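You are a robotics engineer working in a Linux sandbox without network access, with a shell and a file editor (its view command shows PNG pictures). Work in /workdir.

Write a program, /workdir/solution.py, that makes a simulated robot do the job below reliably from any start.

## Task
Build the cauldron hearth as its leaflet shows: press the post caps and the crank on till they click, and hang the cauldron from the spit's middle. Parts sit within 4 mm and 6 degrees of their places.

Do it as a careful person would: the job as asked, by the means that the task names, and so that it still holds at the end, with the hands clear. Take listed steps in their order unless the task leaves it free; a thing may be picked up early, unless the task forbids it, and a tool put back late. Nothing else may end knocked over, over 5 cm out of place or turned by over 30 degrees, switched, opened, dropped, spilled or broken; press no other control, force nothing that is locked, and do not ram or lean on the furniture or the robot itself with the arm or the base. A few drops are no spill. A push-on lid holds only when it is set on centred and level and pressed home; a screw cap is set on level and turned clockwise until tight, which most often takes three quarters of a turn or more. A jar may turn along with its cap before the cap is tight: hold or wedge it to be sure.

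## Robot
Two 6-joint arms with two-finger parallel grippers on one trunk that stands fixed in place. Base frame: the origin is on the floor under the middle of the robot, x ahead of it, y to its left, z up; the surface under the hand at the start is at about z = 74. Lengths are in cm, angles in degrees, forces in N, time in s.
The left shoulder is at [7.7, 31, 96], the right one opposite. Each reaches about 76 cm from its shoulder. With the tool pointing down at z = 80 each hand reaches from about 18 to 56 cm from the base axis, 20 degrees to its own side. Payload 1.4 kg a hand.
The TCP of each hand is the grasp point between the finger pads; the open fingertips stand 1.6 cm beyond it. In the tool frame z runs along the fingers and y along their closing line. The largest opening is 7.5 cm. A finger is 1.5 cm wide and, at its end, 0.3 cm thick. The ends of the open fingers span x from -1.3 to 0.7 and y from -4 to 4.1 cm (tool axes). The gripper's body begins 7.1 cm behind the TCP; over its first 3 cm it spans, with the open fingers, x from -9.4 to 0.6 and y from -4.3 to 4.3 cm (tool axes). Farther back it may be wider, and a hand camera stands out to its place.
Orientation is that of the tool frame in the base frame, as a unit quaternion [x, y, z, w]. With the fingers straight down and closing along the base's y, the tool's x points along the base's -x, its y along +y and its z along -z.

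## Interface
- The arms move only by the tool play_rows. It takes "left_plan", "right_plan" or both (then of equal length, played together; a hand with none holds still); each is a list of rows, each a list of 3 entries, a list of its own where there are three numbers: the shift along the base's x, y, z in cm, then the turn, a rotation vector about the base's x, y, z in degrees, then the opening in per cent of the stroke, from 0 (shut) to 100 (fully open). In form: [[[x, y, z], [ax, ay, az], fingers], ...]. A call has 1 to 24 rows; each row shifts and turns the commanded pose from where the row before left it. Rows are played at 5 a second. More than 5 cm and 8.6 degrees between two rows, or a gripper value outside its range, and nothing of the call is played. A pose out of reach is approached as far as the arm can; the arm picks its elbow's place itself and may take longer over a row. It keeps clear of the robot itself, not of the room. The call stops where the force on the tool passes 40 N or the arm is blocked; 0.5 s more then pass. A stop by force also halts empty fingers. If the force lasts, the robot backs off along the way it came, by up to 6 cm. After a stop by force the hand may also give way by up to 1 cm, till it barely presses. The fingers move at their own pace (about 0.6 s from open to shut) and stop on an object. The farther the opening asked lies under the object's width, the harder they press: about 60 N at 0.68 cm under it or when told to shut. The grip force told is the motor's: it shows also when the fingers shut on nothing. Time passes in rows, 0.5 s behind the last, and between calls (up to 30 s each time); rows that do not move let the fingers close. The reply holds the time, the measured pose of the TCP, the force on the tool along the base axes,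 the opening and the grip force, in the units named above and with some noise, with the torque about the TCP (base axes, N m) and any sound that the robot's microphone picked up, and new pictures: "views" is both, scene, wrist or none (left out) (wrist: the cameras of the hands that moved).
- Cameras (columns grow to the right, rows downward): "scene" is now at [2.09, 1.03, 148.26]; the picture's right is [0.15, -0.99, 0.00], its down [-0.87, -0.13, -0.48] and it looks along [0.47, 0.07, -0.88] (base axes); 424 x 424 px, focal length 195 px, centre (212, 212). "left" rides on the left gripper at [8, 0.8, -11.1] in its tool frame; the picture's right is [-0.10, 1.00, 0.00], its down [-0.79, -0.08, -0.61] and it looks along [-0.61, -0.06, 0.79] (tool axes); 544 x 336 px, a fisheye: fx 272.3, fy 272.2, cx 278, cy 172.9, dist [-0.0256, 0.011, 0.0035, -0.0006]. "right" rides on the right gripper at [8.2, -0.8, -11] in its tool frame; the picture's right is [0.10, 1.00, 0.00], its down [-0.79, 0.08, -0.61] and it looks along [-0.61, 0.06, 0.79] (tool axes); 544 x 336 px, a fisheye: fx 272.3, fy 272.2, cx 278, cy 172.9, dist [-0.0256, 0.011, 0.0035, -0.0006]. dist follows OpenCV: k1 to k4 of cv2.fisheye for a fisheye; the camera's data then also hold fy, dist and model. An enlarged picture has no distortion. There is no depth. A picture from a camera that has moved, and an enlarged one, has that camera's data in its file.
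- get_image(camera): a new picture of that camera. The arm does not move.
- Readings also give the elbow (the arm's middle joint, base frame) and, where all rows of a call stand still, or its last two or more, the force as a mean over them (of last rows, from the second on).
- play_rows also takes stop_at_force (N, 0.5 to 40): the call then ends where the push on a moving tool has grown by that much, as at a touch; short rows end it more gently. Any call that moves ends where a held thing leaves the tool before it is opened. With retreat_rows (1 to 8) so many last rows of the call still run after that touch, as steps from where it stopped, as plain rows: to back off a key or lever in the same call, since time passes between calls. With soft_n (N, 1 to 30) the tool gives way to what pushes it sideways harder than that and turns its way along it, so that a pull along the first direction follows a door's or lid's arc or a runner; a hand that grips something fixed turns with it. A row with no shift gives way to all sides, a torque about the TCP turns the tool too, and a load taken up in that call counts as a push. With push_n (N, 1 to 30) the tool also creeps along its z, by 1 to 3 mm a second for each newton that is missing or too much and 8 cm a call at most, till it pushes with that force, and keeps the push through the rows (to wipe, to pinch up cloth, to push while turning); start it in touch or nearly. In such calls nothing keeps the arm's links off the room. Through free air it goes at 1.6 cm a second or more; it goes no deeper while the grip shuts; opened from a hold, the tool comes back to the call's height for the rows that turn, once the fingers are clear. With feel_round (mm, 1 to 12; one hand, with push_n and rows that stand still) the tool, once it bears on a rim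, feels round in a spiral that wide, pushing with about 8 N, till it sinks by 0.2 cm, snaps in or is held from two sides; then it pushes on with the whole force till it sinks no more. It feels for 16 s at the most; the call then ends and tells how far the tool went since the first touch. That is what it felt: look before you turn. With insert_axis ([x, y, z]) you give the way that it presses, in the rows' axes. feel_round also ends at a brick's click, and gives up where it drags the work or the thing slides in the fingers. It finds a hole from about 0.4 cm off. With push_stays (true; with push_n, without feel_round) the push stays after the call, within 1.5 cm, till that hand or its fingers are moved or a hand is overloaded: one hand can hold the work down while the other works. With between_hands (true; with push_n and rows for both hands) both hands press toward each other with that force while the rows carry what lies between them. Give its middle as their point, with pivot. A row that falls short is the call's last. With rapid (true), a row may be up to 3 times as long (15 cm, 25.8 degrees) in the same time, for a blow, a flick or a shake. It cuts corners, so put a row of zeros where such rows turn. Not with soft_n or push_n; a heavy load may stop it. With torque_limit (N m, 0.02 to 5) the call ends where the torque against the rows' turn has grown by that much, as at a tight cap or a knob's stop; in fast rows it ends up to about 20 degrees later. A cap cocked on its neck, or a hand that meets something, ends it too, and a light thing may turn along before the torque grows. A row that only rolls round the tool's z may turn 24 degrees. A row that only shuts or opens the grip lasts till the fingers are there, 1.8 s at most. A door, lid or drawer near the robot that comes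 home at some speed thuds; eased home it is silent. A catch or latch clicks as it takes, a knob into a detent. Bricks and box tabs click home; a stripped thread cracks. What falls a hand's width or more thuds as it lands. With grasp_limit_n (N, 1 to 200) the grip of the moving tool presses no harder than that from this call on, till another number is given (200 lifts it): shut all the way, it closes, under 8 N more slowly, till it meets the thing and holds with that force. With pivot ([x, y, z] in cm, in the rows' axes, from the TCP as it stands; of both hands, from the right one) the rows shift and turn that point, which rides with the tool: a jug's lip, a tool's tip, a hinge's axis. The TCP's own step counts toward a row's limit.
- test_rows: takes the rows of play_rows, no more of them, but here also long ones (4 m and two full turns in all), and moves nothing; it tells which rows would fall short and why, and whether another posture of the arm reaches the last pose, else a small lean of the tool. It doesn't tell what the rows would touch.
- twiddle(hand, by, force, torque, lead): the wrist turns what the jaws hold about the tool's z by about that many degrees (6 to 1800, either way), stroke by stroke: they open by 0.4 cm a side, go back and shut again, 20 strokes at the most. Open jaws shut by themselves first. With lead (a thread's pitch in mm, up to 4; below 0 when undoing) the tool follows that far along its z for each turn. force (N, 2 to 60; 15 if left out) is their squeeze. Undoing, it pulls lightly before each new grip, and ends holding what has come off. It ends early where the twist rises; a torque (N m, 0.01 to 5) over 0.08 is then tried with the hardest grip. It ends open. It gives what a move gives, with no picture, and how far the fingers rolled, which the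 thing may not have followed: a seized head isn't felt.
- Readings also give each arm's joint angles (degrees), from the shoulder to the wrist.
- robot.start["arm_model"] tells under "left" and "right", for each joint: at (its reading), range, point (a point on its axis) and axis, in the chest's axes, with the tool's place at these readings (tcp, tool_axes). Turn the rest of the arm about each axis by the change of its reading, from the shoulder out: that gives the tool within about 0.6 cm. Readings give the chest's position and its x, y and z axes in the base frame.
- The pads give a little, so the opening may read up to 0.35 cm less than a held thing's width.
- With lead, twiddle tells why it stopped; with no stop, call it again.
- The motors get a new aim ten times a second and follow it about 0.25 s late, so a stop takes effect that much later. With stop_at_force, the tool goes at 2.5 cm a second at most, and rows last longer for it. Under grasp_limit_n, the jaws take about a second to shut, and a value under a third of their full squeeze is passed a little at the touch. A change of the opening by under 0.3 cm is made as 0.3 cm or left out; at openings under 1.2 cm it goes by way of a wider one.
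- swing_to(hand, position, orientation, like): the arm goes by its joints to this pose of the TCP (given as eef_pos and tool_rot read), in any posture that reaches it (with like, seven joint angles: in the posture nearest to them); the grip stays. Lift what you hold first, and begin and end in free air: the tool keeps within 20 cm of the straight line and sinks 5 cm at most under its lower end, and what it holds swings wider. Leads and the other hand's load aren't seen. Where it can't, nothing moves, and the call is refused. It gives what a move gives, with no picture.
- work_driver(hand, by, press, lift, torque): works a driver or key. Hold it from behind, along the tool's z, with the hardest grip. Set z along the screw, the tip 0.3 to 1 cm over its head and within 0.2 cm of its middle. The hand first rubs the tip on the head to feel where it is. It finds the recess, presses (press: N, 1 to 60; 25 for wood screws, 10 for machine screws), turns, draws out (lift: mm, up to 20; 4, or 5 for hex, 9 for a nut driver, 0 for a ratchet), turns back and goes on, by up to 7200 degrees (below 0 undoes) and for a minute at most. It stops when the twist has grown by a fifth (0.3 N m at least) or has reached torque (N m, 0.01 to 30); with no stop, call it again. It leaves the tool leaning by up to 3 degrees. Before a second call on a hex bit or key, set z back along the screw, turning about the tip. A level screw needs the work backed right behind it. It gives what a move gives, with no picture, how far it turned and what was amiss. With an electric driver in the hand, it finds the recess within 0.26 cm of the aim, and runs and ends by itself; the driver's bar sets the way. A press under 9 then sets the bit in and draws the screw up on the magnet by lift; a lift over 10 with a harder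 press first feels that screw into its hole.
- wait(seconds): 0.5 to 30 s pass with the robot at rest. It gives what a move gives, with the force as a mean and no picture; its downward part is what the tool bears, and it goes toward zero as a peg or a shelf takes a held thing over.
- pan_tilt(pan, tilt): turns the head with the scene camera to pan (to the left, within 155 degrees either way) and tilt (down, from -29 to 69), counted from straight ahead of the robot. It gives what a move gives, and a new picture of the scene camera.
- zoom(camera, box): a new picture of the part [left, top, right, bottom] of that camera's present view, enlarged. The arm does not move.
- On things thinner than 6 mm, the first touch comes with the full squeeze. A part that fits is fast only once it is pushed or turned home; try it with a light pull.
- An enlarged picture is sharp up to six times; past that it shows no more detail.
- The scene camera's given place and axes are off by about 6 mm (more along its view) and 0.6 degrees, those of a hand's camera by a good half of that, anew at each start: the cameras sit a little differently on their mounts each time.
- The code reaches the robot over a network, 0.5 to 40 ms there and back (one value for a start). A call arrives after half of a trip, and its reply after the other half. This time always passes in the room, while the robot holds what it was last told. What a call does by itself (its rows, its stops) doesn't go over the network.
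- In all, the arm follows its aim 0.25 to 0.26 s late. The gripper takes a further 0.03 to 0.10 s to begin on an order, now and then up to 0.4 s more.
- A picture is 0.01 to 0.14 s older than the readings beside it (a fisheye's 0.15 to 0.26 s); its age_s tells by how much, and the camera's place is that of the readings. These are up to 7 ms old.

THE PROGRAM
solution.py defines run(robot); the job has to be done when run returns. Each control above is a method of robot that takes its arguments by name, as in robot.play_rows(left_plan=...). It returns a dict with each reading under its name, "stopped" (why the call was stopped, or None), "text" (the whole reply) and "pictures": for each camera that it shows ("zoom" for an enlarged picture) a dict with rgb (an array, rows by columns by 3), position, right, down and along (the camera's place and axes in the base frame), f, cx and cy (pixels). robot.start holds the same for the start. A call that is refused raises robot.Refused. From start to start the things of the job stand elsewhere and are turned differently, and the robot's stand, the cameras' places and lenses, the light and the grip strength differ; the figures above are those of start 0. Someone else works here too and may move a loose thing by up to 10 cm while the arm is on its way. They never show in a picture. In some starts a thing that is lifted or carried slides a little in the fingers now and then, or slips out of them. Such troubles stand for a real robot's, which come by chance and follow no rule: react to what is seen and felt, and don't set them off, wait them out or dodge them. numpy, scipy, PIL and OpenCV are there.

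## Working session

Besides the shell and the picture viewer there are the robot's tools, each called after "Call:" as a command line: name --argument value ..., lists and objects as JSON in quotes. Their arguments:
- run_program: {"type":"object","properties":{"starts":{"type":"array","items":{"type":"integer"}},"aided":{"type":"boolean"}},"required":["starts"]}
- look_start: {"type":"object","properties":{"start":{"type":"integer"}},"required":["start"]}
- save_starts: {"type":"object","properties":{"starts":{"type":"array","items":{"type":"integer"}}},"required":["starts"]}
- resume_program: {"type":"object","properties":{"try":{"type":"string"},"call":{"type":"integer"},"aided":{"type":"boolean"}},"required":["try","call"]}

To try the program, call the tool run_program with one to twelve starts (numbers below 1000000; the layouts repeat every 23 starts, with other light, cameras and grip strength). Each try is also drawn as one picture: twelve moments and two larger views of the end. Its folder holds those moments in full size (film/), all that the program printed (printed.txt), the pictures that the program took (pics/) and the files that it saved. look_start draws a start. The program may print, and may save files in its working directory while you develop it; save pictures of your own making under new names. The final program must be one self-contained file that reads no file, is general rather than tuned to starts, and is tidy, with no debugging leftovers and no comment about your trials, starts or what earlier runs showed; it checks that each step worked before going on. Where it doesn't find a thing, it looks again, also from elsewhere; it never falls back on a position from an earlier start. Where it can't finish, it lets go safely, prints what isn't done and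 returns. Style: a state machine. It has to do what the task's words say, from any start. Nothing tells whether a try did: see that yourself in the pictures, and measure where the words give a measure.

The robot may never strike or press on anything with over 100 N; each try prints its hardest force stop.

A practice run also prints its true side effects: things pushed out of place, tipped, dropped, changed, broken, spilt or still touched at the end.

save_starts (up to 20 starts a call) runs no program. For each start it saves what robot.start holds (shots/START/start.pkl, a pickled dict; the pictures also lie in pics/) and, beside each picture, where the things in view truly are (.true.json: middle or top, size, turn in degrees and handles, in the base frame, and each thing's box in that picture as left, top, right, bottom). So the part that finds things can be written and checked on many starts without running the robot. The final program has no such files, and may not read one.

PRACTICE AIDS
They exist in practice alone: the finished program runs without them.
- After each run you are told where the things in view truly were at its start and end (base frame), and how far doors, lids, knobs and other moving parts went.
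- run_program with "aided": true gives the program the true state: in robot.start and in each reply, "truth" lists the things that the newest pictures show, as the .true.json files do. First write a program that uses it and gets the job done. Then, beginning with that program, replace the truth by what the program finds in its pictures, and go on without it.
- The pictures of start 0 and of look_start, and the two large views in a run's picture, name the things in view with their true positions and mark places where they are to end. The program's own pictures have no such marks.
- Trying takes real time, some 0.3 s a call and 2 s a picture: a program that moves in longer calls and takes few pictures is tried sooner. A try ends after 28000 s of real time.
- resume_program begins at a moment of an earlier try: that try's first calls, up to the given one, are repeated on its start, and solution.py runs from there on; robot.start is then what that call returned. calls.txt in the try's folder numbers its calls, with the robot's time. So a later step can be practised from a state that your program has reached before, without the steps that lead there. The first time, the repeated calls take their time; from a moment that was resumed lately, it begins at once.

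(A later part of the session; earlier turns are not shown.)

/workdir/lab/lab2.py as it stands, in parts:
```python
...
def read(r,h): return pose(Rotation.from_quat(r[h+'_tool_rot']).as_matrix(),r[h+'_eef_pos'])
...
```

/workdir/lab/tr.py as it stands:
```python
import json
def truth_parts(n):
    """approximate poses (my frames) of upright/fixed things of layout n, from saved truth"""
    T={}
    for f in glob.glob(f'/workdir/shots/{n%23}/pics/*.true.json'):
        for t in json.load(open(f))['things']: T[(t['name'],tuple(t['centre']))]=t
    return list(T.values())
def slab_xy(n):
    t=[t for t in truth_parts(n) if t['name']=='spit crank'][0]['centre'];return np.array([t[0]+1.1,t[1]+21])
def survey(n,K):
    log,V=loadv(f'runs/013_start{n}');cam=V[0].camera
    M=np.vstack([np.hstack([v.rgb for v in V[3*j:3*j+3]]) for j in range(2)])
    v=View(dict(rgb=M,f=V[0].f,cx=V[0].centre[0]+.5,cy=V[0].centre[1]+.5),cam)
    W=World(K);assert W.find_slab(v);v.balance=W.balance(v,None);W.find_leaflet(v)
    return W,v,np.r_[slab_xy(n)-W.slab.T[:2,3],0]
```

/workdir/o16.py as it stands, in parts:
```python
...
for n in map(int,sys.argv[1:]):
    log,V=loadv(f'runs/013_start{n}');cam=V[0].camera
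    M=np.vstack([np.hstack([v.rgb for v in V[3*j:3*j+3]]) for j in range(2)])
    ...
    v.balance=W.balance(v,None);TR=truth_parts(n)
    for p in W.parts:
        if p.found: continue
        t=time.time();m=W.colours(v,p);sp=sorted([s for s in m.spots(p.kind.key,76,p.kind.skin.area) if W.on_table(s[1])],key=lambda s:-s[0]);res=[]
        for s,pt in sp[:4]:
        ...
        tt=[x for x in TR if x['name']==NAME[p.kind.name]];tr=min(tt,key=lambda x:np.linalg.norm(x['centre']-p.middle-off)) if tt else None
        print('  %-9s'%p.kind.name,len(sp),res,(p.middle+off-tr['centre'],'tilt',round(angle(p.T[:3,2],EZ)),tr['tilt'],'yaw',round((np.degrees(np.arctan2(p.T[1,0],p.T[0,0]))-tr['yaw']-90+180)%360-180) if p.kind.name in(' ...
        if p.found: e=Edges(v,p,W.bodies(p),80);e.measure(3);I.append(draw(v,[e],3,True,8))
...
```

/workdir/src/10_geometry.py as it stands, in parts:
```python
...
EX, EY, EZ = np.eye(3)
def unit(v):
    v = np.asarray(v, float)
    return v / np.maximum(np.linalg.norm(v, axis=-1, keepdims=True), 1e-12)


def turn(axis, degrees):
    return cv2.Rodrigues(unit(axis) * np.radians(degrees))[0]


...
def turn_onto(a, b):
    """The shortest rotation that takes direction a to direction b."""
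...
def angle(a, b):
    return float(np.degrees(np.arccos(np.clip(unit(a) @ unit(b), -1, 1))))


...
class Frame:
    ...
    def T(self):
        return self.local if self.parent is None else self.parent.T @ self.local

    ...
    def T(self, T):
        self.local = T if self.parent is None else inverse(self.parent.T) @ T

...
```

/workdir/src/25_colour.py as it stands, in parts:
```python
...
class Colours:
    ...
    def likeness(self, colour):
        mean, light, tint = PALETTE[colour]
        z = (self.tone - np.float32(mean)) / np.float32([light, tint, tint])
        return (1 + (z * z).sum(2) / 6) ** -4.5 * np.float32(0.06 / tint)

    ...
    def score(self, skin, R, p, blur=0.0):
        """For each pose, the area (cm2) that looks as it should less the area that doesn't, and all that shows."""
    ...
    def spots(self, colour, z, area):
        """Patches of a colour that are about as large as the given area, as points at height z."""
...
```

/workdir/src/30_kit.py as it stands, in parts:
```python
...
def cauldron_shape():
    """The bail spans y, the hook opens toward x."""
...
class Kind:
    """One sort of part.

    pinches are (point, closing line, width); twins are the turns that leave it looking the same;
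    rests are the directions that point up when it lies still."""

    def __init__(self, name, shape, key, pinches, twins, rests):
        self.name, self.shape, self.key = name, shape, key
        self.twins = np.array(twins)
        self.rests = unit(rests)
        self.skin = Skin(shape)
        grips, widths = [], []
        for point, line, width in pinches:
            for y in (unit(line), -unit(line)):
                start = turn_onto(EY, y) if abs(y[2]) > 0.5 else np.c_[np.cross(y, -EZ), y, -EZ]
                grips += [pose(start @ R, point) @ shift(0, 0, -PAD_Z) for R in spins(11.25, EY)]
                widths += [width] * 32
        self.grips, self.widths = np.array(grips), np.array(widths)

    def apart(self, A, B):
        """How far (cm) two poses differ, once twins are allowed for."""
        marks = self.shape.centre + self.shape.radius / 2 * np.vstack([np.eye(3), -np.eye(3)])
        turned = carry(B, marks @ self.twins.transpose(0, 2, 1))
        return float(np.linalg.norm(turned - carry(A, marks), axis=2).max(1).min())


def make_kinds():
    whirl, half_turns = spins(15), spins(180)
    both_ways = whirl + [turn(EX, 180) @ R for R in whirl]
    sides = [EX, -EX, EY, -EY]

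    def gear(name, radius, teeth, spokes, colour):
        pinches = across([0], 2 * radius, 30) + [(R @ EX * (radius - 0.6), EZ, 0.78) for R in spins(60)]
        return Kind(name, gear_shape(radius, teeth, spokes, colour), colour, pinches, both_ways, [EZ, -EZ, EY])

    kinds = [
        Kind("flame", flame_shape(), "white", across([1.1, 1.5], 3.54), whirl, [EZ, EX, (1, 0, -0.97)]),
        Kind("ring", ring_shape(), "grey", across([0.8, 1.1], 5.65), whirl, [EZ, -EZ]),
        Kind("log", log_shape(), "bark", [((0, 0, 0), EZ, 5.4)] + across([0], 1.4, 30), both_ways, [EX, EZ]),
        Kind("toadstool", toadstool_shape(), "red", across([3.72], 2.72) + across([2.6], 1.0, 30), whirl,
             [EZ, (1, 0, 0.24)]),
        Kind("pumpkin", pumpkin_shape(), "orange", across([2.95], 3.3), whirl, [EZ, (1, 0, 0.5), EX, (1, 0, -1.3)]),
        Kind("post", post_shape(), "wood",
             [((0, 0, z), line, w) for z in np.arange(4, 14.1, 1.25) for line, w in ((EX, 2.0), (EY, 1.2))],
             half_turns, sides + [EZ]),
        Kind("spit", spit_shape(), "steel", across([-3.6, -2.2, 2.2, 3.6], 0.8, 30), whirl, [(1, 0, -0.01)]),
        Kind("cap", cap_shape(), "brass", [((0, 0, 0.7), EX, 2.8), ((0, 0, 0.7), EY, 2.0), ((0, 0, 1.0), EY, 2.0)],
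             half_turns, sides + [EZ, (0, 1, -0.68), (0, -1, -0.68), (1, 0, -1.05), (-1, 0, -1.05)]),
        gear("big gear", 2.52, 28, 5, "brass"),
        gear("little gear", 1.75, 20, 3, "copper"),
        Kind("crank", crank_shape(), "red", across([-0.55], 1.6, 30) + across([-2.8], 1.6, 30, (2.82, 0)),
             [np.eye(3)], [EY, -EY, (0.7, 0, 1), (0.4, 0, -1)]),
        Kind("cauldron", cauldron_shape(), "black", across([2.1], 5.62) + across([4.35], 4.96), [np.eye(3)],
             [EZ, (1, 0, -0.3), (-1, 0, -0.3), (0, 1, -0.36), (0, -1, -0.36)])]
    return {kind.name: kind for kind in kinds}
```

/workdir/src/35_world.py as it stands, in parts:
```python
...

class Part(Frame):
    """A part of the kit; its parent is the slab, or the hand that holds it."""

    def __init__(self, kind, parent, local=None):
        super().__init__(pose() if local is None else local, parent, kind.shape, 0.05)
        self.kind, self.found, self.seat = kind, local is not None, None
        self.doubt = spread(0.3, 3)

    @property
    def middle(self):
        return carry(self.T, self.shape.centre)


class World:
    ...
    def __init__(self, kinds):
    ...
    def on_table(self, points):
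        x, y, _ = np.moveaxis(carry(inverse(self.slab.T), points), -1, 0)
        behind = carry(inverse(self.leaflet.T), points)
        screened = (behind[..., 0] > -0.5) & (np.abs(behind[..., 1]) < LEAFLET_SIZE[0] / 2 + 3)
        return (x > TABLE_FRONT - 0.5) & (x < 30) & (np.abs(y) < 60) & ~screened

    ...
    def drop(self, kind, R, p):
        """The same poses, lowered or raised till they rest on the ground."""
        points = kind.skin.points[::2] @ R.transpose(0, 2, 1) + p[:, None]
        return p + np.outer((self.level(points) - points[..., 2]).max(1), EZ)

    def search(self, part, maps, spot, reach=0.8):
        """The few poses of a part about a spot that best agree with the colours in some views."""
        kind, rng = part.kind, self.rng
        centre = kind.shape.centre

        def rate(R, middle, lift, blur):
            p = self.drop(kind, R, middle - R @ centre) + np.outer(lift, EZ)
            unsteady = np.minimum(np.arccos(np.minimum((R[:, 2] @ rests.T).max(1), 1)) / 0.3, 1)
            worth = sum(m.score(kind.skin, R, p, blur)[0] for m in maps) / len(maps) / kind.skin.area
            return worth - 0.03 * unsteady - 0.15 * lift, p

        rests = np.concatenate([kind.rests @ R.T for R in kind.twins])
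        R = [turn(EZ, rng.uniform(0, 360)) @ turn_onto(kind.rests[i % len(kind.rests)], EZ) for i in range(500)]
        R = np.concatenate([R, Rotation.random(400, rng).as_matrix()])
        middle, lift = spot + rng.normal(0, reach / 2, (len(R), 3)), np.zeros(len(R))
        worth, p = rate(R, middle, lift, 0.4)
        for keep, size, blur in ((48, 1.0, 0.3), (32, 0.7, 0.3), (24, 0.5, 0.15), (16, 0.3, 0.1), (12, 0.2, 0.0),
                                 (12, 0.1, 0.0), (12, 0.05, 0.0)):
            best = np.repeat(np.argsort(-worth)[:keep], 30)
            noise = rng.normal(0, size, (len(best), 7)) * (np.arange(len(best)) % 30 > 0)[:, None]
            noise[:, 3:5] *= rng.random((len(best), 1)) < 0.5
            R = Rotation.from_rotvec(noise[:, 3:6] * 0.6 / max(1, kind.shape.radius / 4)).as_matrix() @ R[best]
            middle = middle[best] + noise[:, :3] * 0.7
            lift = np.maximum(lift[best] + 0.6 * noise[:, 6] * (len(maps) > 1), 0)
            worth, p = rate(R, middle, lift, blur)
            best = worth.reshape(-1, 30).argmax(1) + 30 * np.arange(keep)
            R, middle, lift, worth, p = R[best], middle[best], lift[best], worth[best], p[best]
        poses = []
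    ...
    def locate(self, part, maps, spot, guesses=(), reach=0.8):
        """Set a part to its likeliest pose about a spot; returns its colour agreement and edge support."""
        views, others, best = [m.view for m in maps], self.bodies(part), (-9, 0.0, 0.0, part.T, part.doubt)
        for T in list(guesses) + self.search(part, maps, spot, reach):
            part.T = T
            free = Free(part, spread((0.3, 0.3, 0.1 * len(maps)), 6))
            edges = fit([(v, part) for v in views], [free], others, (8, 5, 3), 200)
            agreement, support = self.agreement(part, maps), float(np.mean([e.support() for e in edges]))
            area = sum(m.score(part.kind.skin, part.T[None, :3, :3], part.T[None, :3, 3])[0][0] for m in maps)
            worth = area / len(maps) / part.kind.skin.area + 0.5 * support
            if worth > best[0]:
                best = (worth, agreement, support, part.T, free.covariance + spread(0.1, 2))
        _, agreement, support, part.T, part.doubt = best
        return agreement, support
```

```bash
cd /workdir; python3 - <<'E'
s=open('/workdir/src/35_world.py').read()
s=s.replace('''        points = kind.skin.points[::2] @ R.transpose(0, 2, 1) + p[:, None]
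        return p + np.outer((self.level(points) - points[..., 2]).max(1), EZ)
''','''        points = kind.skin.points[::2] @ R.transpose(0, 2, 1) + p[:, None]
        level = self.level(points)
        slant = np.arccos(np.minimum((R[:, 2] @ kind.ups.T).max(1), 1))
        oddness = np.minimum(slant / 0.3, 1) * np.where(np.ptp(level, axis=1) > 0, 0.02, 0.12)
        oddness += 0.06 * (R[:, 2] @ kind.rests[0] < 0.8) * kind.stands
        return p + np.outer((level - points[..., 2]).max(1), EZ), oddness
''').replace('''rest on the ground."""
        points = kind.skin.points[::2]''','''rest on the ground, and how odd each would be."""
        points = kind.skin.points[::2]''')
s=s.replace('''            p = self.drop(kind, R, middle - R @ centre) + np.outer(lift, EZ)
            unsteady = np.minimum(np.arccos(np.minimum((R[:, 2] @ rests.T).max(1), 1)) / 0.3, 1)
            worth = sum(m.score(kind.skin, R, p, blur)[0] for m in maps) / len(maps) / kind.skin.area
            return worth - 0.03 * unsteady - 0.15 * lift, p

        rests = np.concatenate([kind.rests @ R.T for R in kind.twins])
''','''            p, oddness = self.drop(kind, R, middle - R @ centre)
            p = p + np.outer(lift, EZ)
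            worth = sum(m.score(kind.skin, R, p, blur)[0] for m in maps) / len(maps) / kind.skin.area
            return worth - oddness - 0.15 * lift, p

''')
s=s.replace('''            area = sum(m.score(part.kind.skin, part.T[None, :3, :3], part.T[None, :3, 3])[0][0] for m in maps)
            worth = area / len(maps) / part.kind.skin.area + 0.5 * support
''','''            R, p = part.T[None, :3, :3], part.T[None, :3, 3]
            area = sum(m.score(part.kind.skin, R, p)[0][0] for m in maps) / len(maps)
            worth = area / part.kind.skin.area + 0.5 * support - self.drop(part.kind, R, p)[1][0]
''')
s=s.replace('''        R = [turn(EZ, rng.uniform(0, 360)) @ turn_onto(kind.rests[i % len(kind.rests)], EZ) for i in range(500)]
''','''        R = [turn(EZ, rng.uniform(0, 360)) @ turn_onto(kind.rests[i % len(kind.rests) * (i % 3 > 0)], EZ)
             for i in range(500)]
''')
s=s.replace('''            best = np.repeat(np.argsort(-worth)[:keep], 30)
''','''            best = np.repeat(varied(worth, R[:, 2] @ kind.ups.T, keep), 30)
''')
s=s.replace('''class Part(Frame):''','''def varied(worth, likeness, n):
    """The n best, counting against each the better ones that lie the same way up."""
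    order = np.argsort(-worth)
    way = likeness[order].argmax(1)
    rank = np.array([(way[:i] == w).sum() for i, w in enumerate(way)])
    return order[np.argsort(0.02 * rank - worth[order])[:n]]


class Part(Frame):''')
s=s.replace("varied(worth, R[:, 2] @ kind.ups.T, keep)","varied(worth, kind.way_up(R), keep)").replace("def varied(worth, likeness, n):","def varied(worth, ways, n):").replace("way = likeness[order].argmax(1)","way = ways[order]")
open('/workdir/src/35_world.py','w').write(s)
s=open('/workdir/src/30_kit.py').read()
s=s.replace('''        self.rests = unit(rests)
''','''        self.rests = unit(rests)
        self.ups = np.concatenate([self.rests @ R.T for R in self.twins])
        self.stands = self.rests[0, 2] > 0.9 and self.twins[:, 2, 2].min() > 0
''').replace('''    def apart(self''','''    def way_up(self, R):
        """Which of the rests each of these turns is nearest to."""
        return (R[:, 2] @ self.ups.T).argmax(1) % len(self.rests)

    def apart(self''')
s=s.replace("def __init__(self, name, shape, key,","def __init__(self, name, shape, keys,").replace("self.name, self.shape, self.key = name, shape, key","self.name, self.shape, self.keys = name, shape, keys.split()").replace('cauldron_shape(), "black"','cauldron_shape(), "brew black"')
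s=s.replace("    pinches are (point","    keys are the colours to look for; pinches are (point")
open('/workdir/src/30_kit.py','w').write(s)
s=open('/workdir/o16.py').read()
a=s.index("    log,V=loadv");b=s.index("    for p in W.parts")
s=s[:a]+"    W,v,off=survey(n,K);TR=truth_parts(n);print(n)\n"+s[b:]
s=s.replace("sp=sorted([s for s in m.spots(p.kind.key,76,p.kind.skin.area) if W.on_table(s[1])],key=lambda s:-s[0])","sp=[s for key in p.kind.keys for s in sorted(m.spots(key,79.4 if key=='brew' else 76,p.kind.skin.area),key=lambda s:-s[0]) if W.on_table(s[1])]")
s=s.replace("        print('  %-9s'","        bad=not(tr and p.found) or len(res)>1 or np.abs(p.middle+off-tr['centre']).max()>.5 or abs(angle(p.T[:3,2],EZ)-tr['tilt'])>12\n        if bad: print('  %-9s'")
open('/workdir/o16.py','w').write(s)
E
python3 o16.py 23 24 25 26 27 28 29 30 31 32 33 34 2>&1 | sed 's/array//; s/np.float64//g'
```

```text
kinds 1.9771149158477783
23
  cauldron  10 [(0.21, 0.83), (0.54, 0.51)] (([ 19.13, -32.97,  -3.96]), 'tilt', 108, 0, 'yaw', 176) 0.8s
  pumpkin   4 [(0.87, 0.83)] (([ 0.11, -0.37, -0.29]), 'tilt', 141, 0, 'yaw', '') 0.6s
  cap       3 [(0.74, 0.93)] (([-0.08,  0.05, -0.14]), 'tilt', 147, 0, 'yaw', -176) 0.6s
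  cap       2 [(0.39, 0.9)] (([-1.18, -0.3 ,  0.06]), 'tilt', 136, 28, 'yaw', -67) 0.6s
  ring      6 [(0.8, 0.78)] (([-0.05, -0.03, -0.04]), 'tilt', 178, 0, 'yaw', '') 0.6s
24
  cauldron  10 [(0.22, 0.74), (0.56, 0.38), (0.0, 0.0), (0.0, 0.0)] MISSING 1.2s
  pumpkin   4 [(0.9, 0.82)] (([ 0.3 ,  0.36, -0.31]), 'tilt', 142, 0, 'yaw', '') 0.5s
  toadstool 3 [(0.67, 0.71)] (([ 1.28, -1.  , -0.73]), 'tilt', 46, 0, 'yaw', '') 0.5s
  cap       2 [(0.84, 0.94)] (([ 0.5 ,  0.39, -0.6 ]), 'tilt', 146, 25, 'yaw', 175) 0.6s
  cap       1 [(0.6, 0.64)] (([ 0.  , -0.86,  0.51]), 'tilt', 71, 25, 'yaw', -21) 0.6s
  flame     1 [(0.0, 0.0)] MISSING 0.5s
  ring      5 [(0.85, 0.7)] (([ 0.05,  0.05, -0.03]), 'tilt', 178, 0, 'yaw', '') 0.6s
25
  cauldron  9 [(0.24, 0.67), (0.54, 0.41), (0.0, 0.0), (0.23, 0.73)] MISSING 1.3s
  pumpkin   5 [(0.88, 0.81)] (([ 0.2 , -0.05, -0.3 ]), 'tilt', 142, 0, 'yaw', '') 0.5s
  ring      6 [(0.58, 0.4), (0.57, 0.39), (0.42, 0.81)] (([ 0.  , -0.01, -0.04]), 'tilt', 1, 0, 'yaw', '') 1.1s
26
  cauldron  11 [(0.27, 0.66), (0.49, 0.46), (0.24, 0.35), (0.0, 0.0)] MISSING 1.2s
  pumpkin   5 [(0.88, 0.74)] (([ 0.11, -0.27, -0.32]), 'tilt', 143, 0, 'yaw', '') 0.5s
  toadstool 3 [(0.7, 0.76)] (([ 0.81, -0.52, -0.29]), 'tilt', 35, 0, 'yaw', '') 0.5s
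  ring      7 [(0.51, 0.36), (0.45, 0.52)] (([  4.62, -34.89,   4.08]), 'tilt', 114, 0, 'yaw', '') 1.0s
27
  cauldron  13 [(0.29, 0.7), (0.56, 0.44), (0.33, 0.36), (0.0, 0.0)] MISSING 1.2s
  pumpkin   5 [(0.89, 0.77)] (([ 0.11, -0.26, -0.31]), 'tilt', 142, 0, 'yaw', '') 0.6s
28
  cauldron  10 [(0.21, 0.62), (0.54, 0.53)] (([ 19.02, -31.97,  -4.  ]), 'tilt', 109, 0, 'yaw', -159) 0.8s
  pumpkin   5 [(0.86, 0.85)] (([ 0.09, -0.39, -0.35]), 'tilt', 141, 0, 'yaw', '') 0.5s
  cap       2 [(0.74, 0.68)] (([-0.4 , -0.37, -0.12]), 'tilt', 138, 0, 'yaw', -120) 0.6s
  cap       1 [(0.76, 0.97)] (([-0.03,  0.07, -0.1 ]), 'tilt', 136, 0, 'yaw', 3) 0.6s
  ring      5 [(0.81, 0.78)] (([-0.23, -0.1 , -0.04]), 'tilt', 178, 0, 'yaw', '') 0.6s
29
  cauldron  9 [(0.29, 0.69), (0.26, 0.37), (0.0, 0.0), (0.29, 0.42)] MISSING 1.2s
  pumpkin   5 [(0.87, 0.8)] (([ 0.04, -0.38, -0.34]), 'tilt', 143, 0, 'yaw', '') 0.5s
  ring      7 [(0.47, 0.36), (0.56, 0.32), (0.81, 0.62)] (([-0.12, -0.01,  0.07]), 'tilt', 177, 0, 'yaw', '') 1.1s
30
  cap       2 [(0.45, 0.96)] (([25.13, 12.6 , -0.05]), 'tilt', 43, 0, 'yaw', -176) 0.6s
  ring      5 [(0.86, 0.67)] (([-0.51, -0.17, -0.04]), 'tilt', 179, 0, 'yaw', '') 0.7s
31
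  cauldron  9 [(0.25, 0.75), (0.56, 0.5), (0.0, 0.0), (0.18, 0.29)] MISSING 1.2s
  pumpkin   5 [(0.54, 0.63)] (([-0.89, -0.04,  0.08]), 'tilt', 143, 122, 'yaw', '') 0.5s
  cap       2 [(0.78, 0.98)] (([ 0.27,  0.19, -0.26]), 'tilt', 124, 0, 'yaw', -178) 0.6s
  flame     2 [(0.0, 0.0), (0.82, 0.95)] (([-0.02,  0.03,  0.09]), 'tilt', 3, 0, 'yaw', '') 0.8s
  ring      5 [(0.83, 0.78)] (([-0.14, -0.02,  0.3 ]), 'tilt', 172, 0, 'yaw', '') 0.6s
32
  cauldron  10 [(0.26, 0.75), (0.54, 0.53)] (([ 25.72, -44.28,  -3.93]), 'tilt', 107, 0, 'yaw', -86) 0.8s
  pumpkin   5 [(0.9, 0.9)] (([ 0.27, -0.19, -0.32]), 'tilt', 143, 0, 'yaw', '') 0.5s
  flame     3 [(0.12, 0.52), (0.54, 0.97)] (([-0.09,  0.  , -0.02]), 'tilt', 2, 0, 'yaw', '') 0.7s
33
  cauldron  8 [(0.24, 0.73), (0.53, 0.51)] (([ 18.36, -36.31,  -3.9 ]), 'tilt', 107, 0, 'yaw', 107) 0.7s
  pumpkin   5 [(0.85, 0.84)] (([ 0.21, -0.54, -0.33]), 'tilt', 143, 0, 'yaw', '') 0.5s
  toadstool 3 [(0.57, 0.67)] (([ 1.67, -0.99, -1.35]), 'tilt', 36, 0, 'yaw', '') 0.6s
  flame     2 [(-0.03, 0.41), (0.67, 0.97)] (([ 0.09,  0.06, -0.01]), 'tilt', 2, 0, 'yaw', '') 0.8s
  ring      5 [(0.45, 0.6)] (([ -5.01, -33.05,   4.49]), 'tilt', 112, 10, 'yaw', '') 0.6s
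34
  cauldron  9 [(0.29, 0.73), (0.49, 0.57)] (([ 20.11, -38.27,  -4.  ]), 'tilt', 109, 0, 'yaw', 109) 0.8s
  cap       2 [(0.46, 0.95)] (([-0.8 , -0.15,  0.06]), 'tilt', 138, 23, 'yaw', -160) 0.6s
  ring      6 [(0.85, 0.73)] (([-0.07,  0.02, -0.03]), 'tilt', 179, 0, 'yaw', '') 0.6s
```

```bash
cd /workdir; ls; wc -l src/* lab/*.py
```

```text
__pycache__
k0.py
lab
ls_starts.py
mk.sh
mont.py
o1.py
o10.py
o11.py
o12.py
o13.py
o14.py
o15.py
o16.py
o17.py
o2.py
o3.py
o4.py
o5.py
o6.py
o7.py
o8.py
o9.py
pics
runs
shots
solution.py
src
start0
v
    6 src/00_head.py
  248 src/10_geometry.py
  249 src/20_vision.py
   95 src/25_colour.py
  191 src/30_kit.py
  193 src/35_world.py
  141 src/40_kinematics.py
   67 lab/base.py
   29 lab/e1.py
   17 lab/e2.py
   23 lab/e3.py
   34 lab/e4.py
   26 lab/e5.py
   24 lab/e6.py
   21 lab/e7.py
   44 lab/e8.py
    7 lab/e9.py
   80 lab/lab2.py
   29 lab/off.py
   33 lab/pfit.py
   33 lab/shapes.py
   15 lab/tr.py
   54 lab/v.py
 1659 total
```

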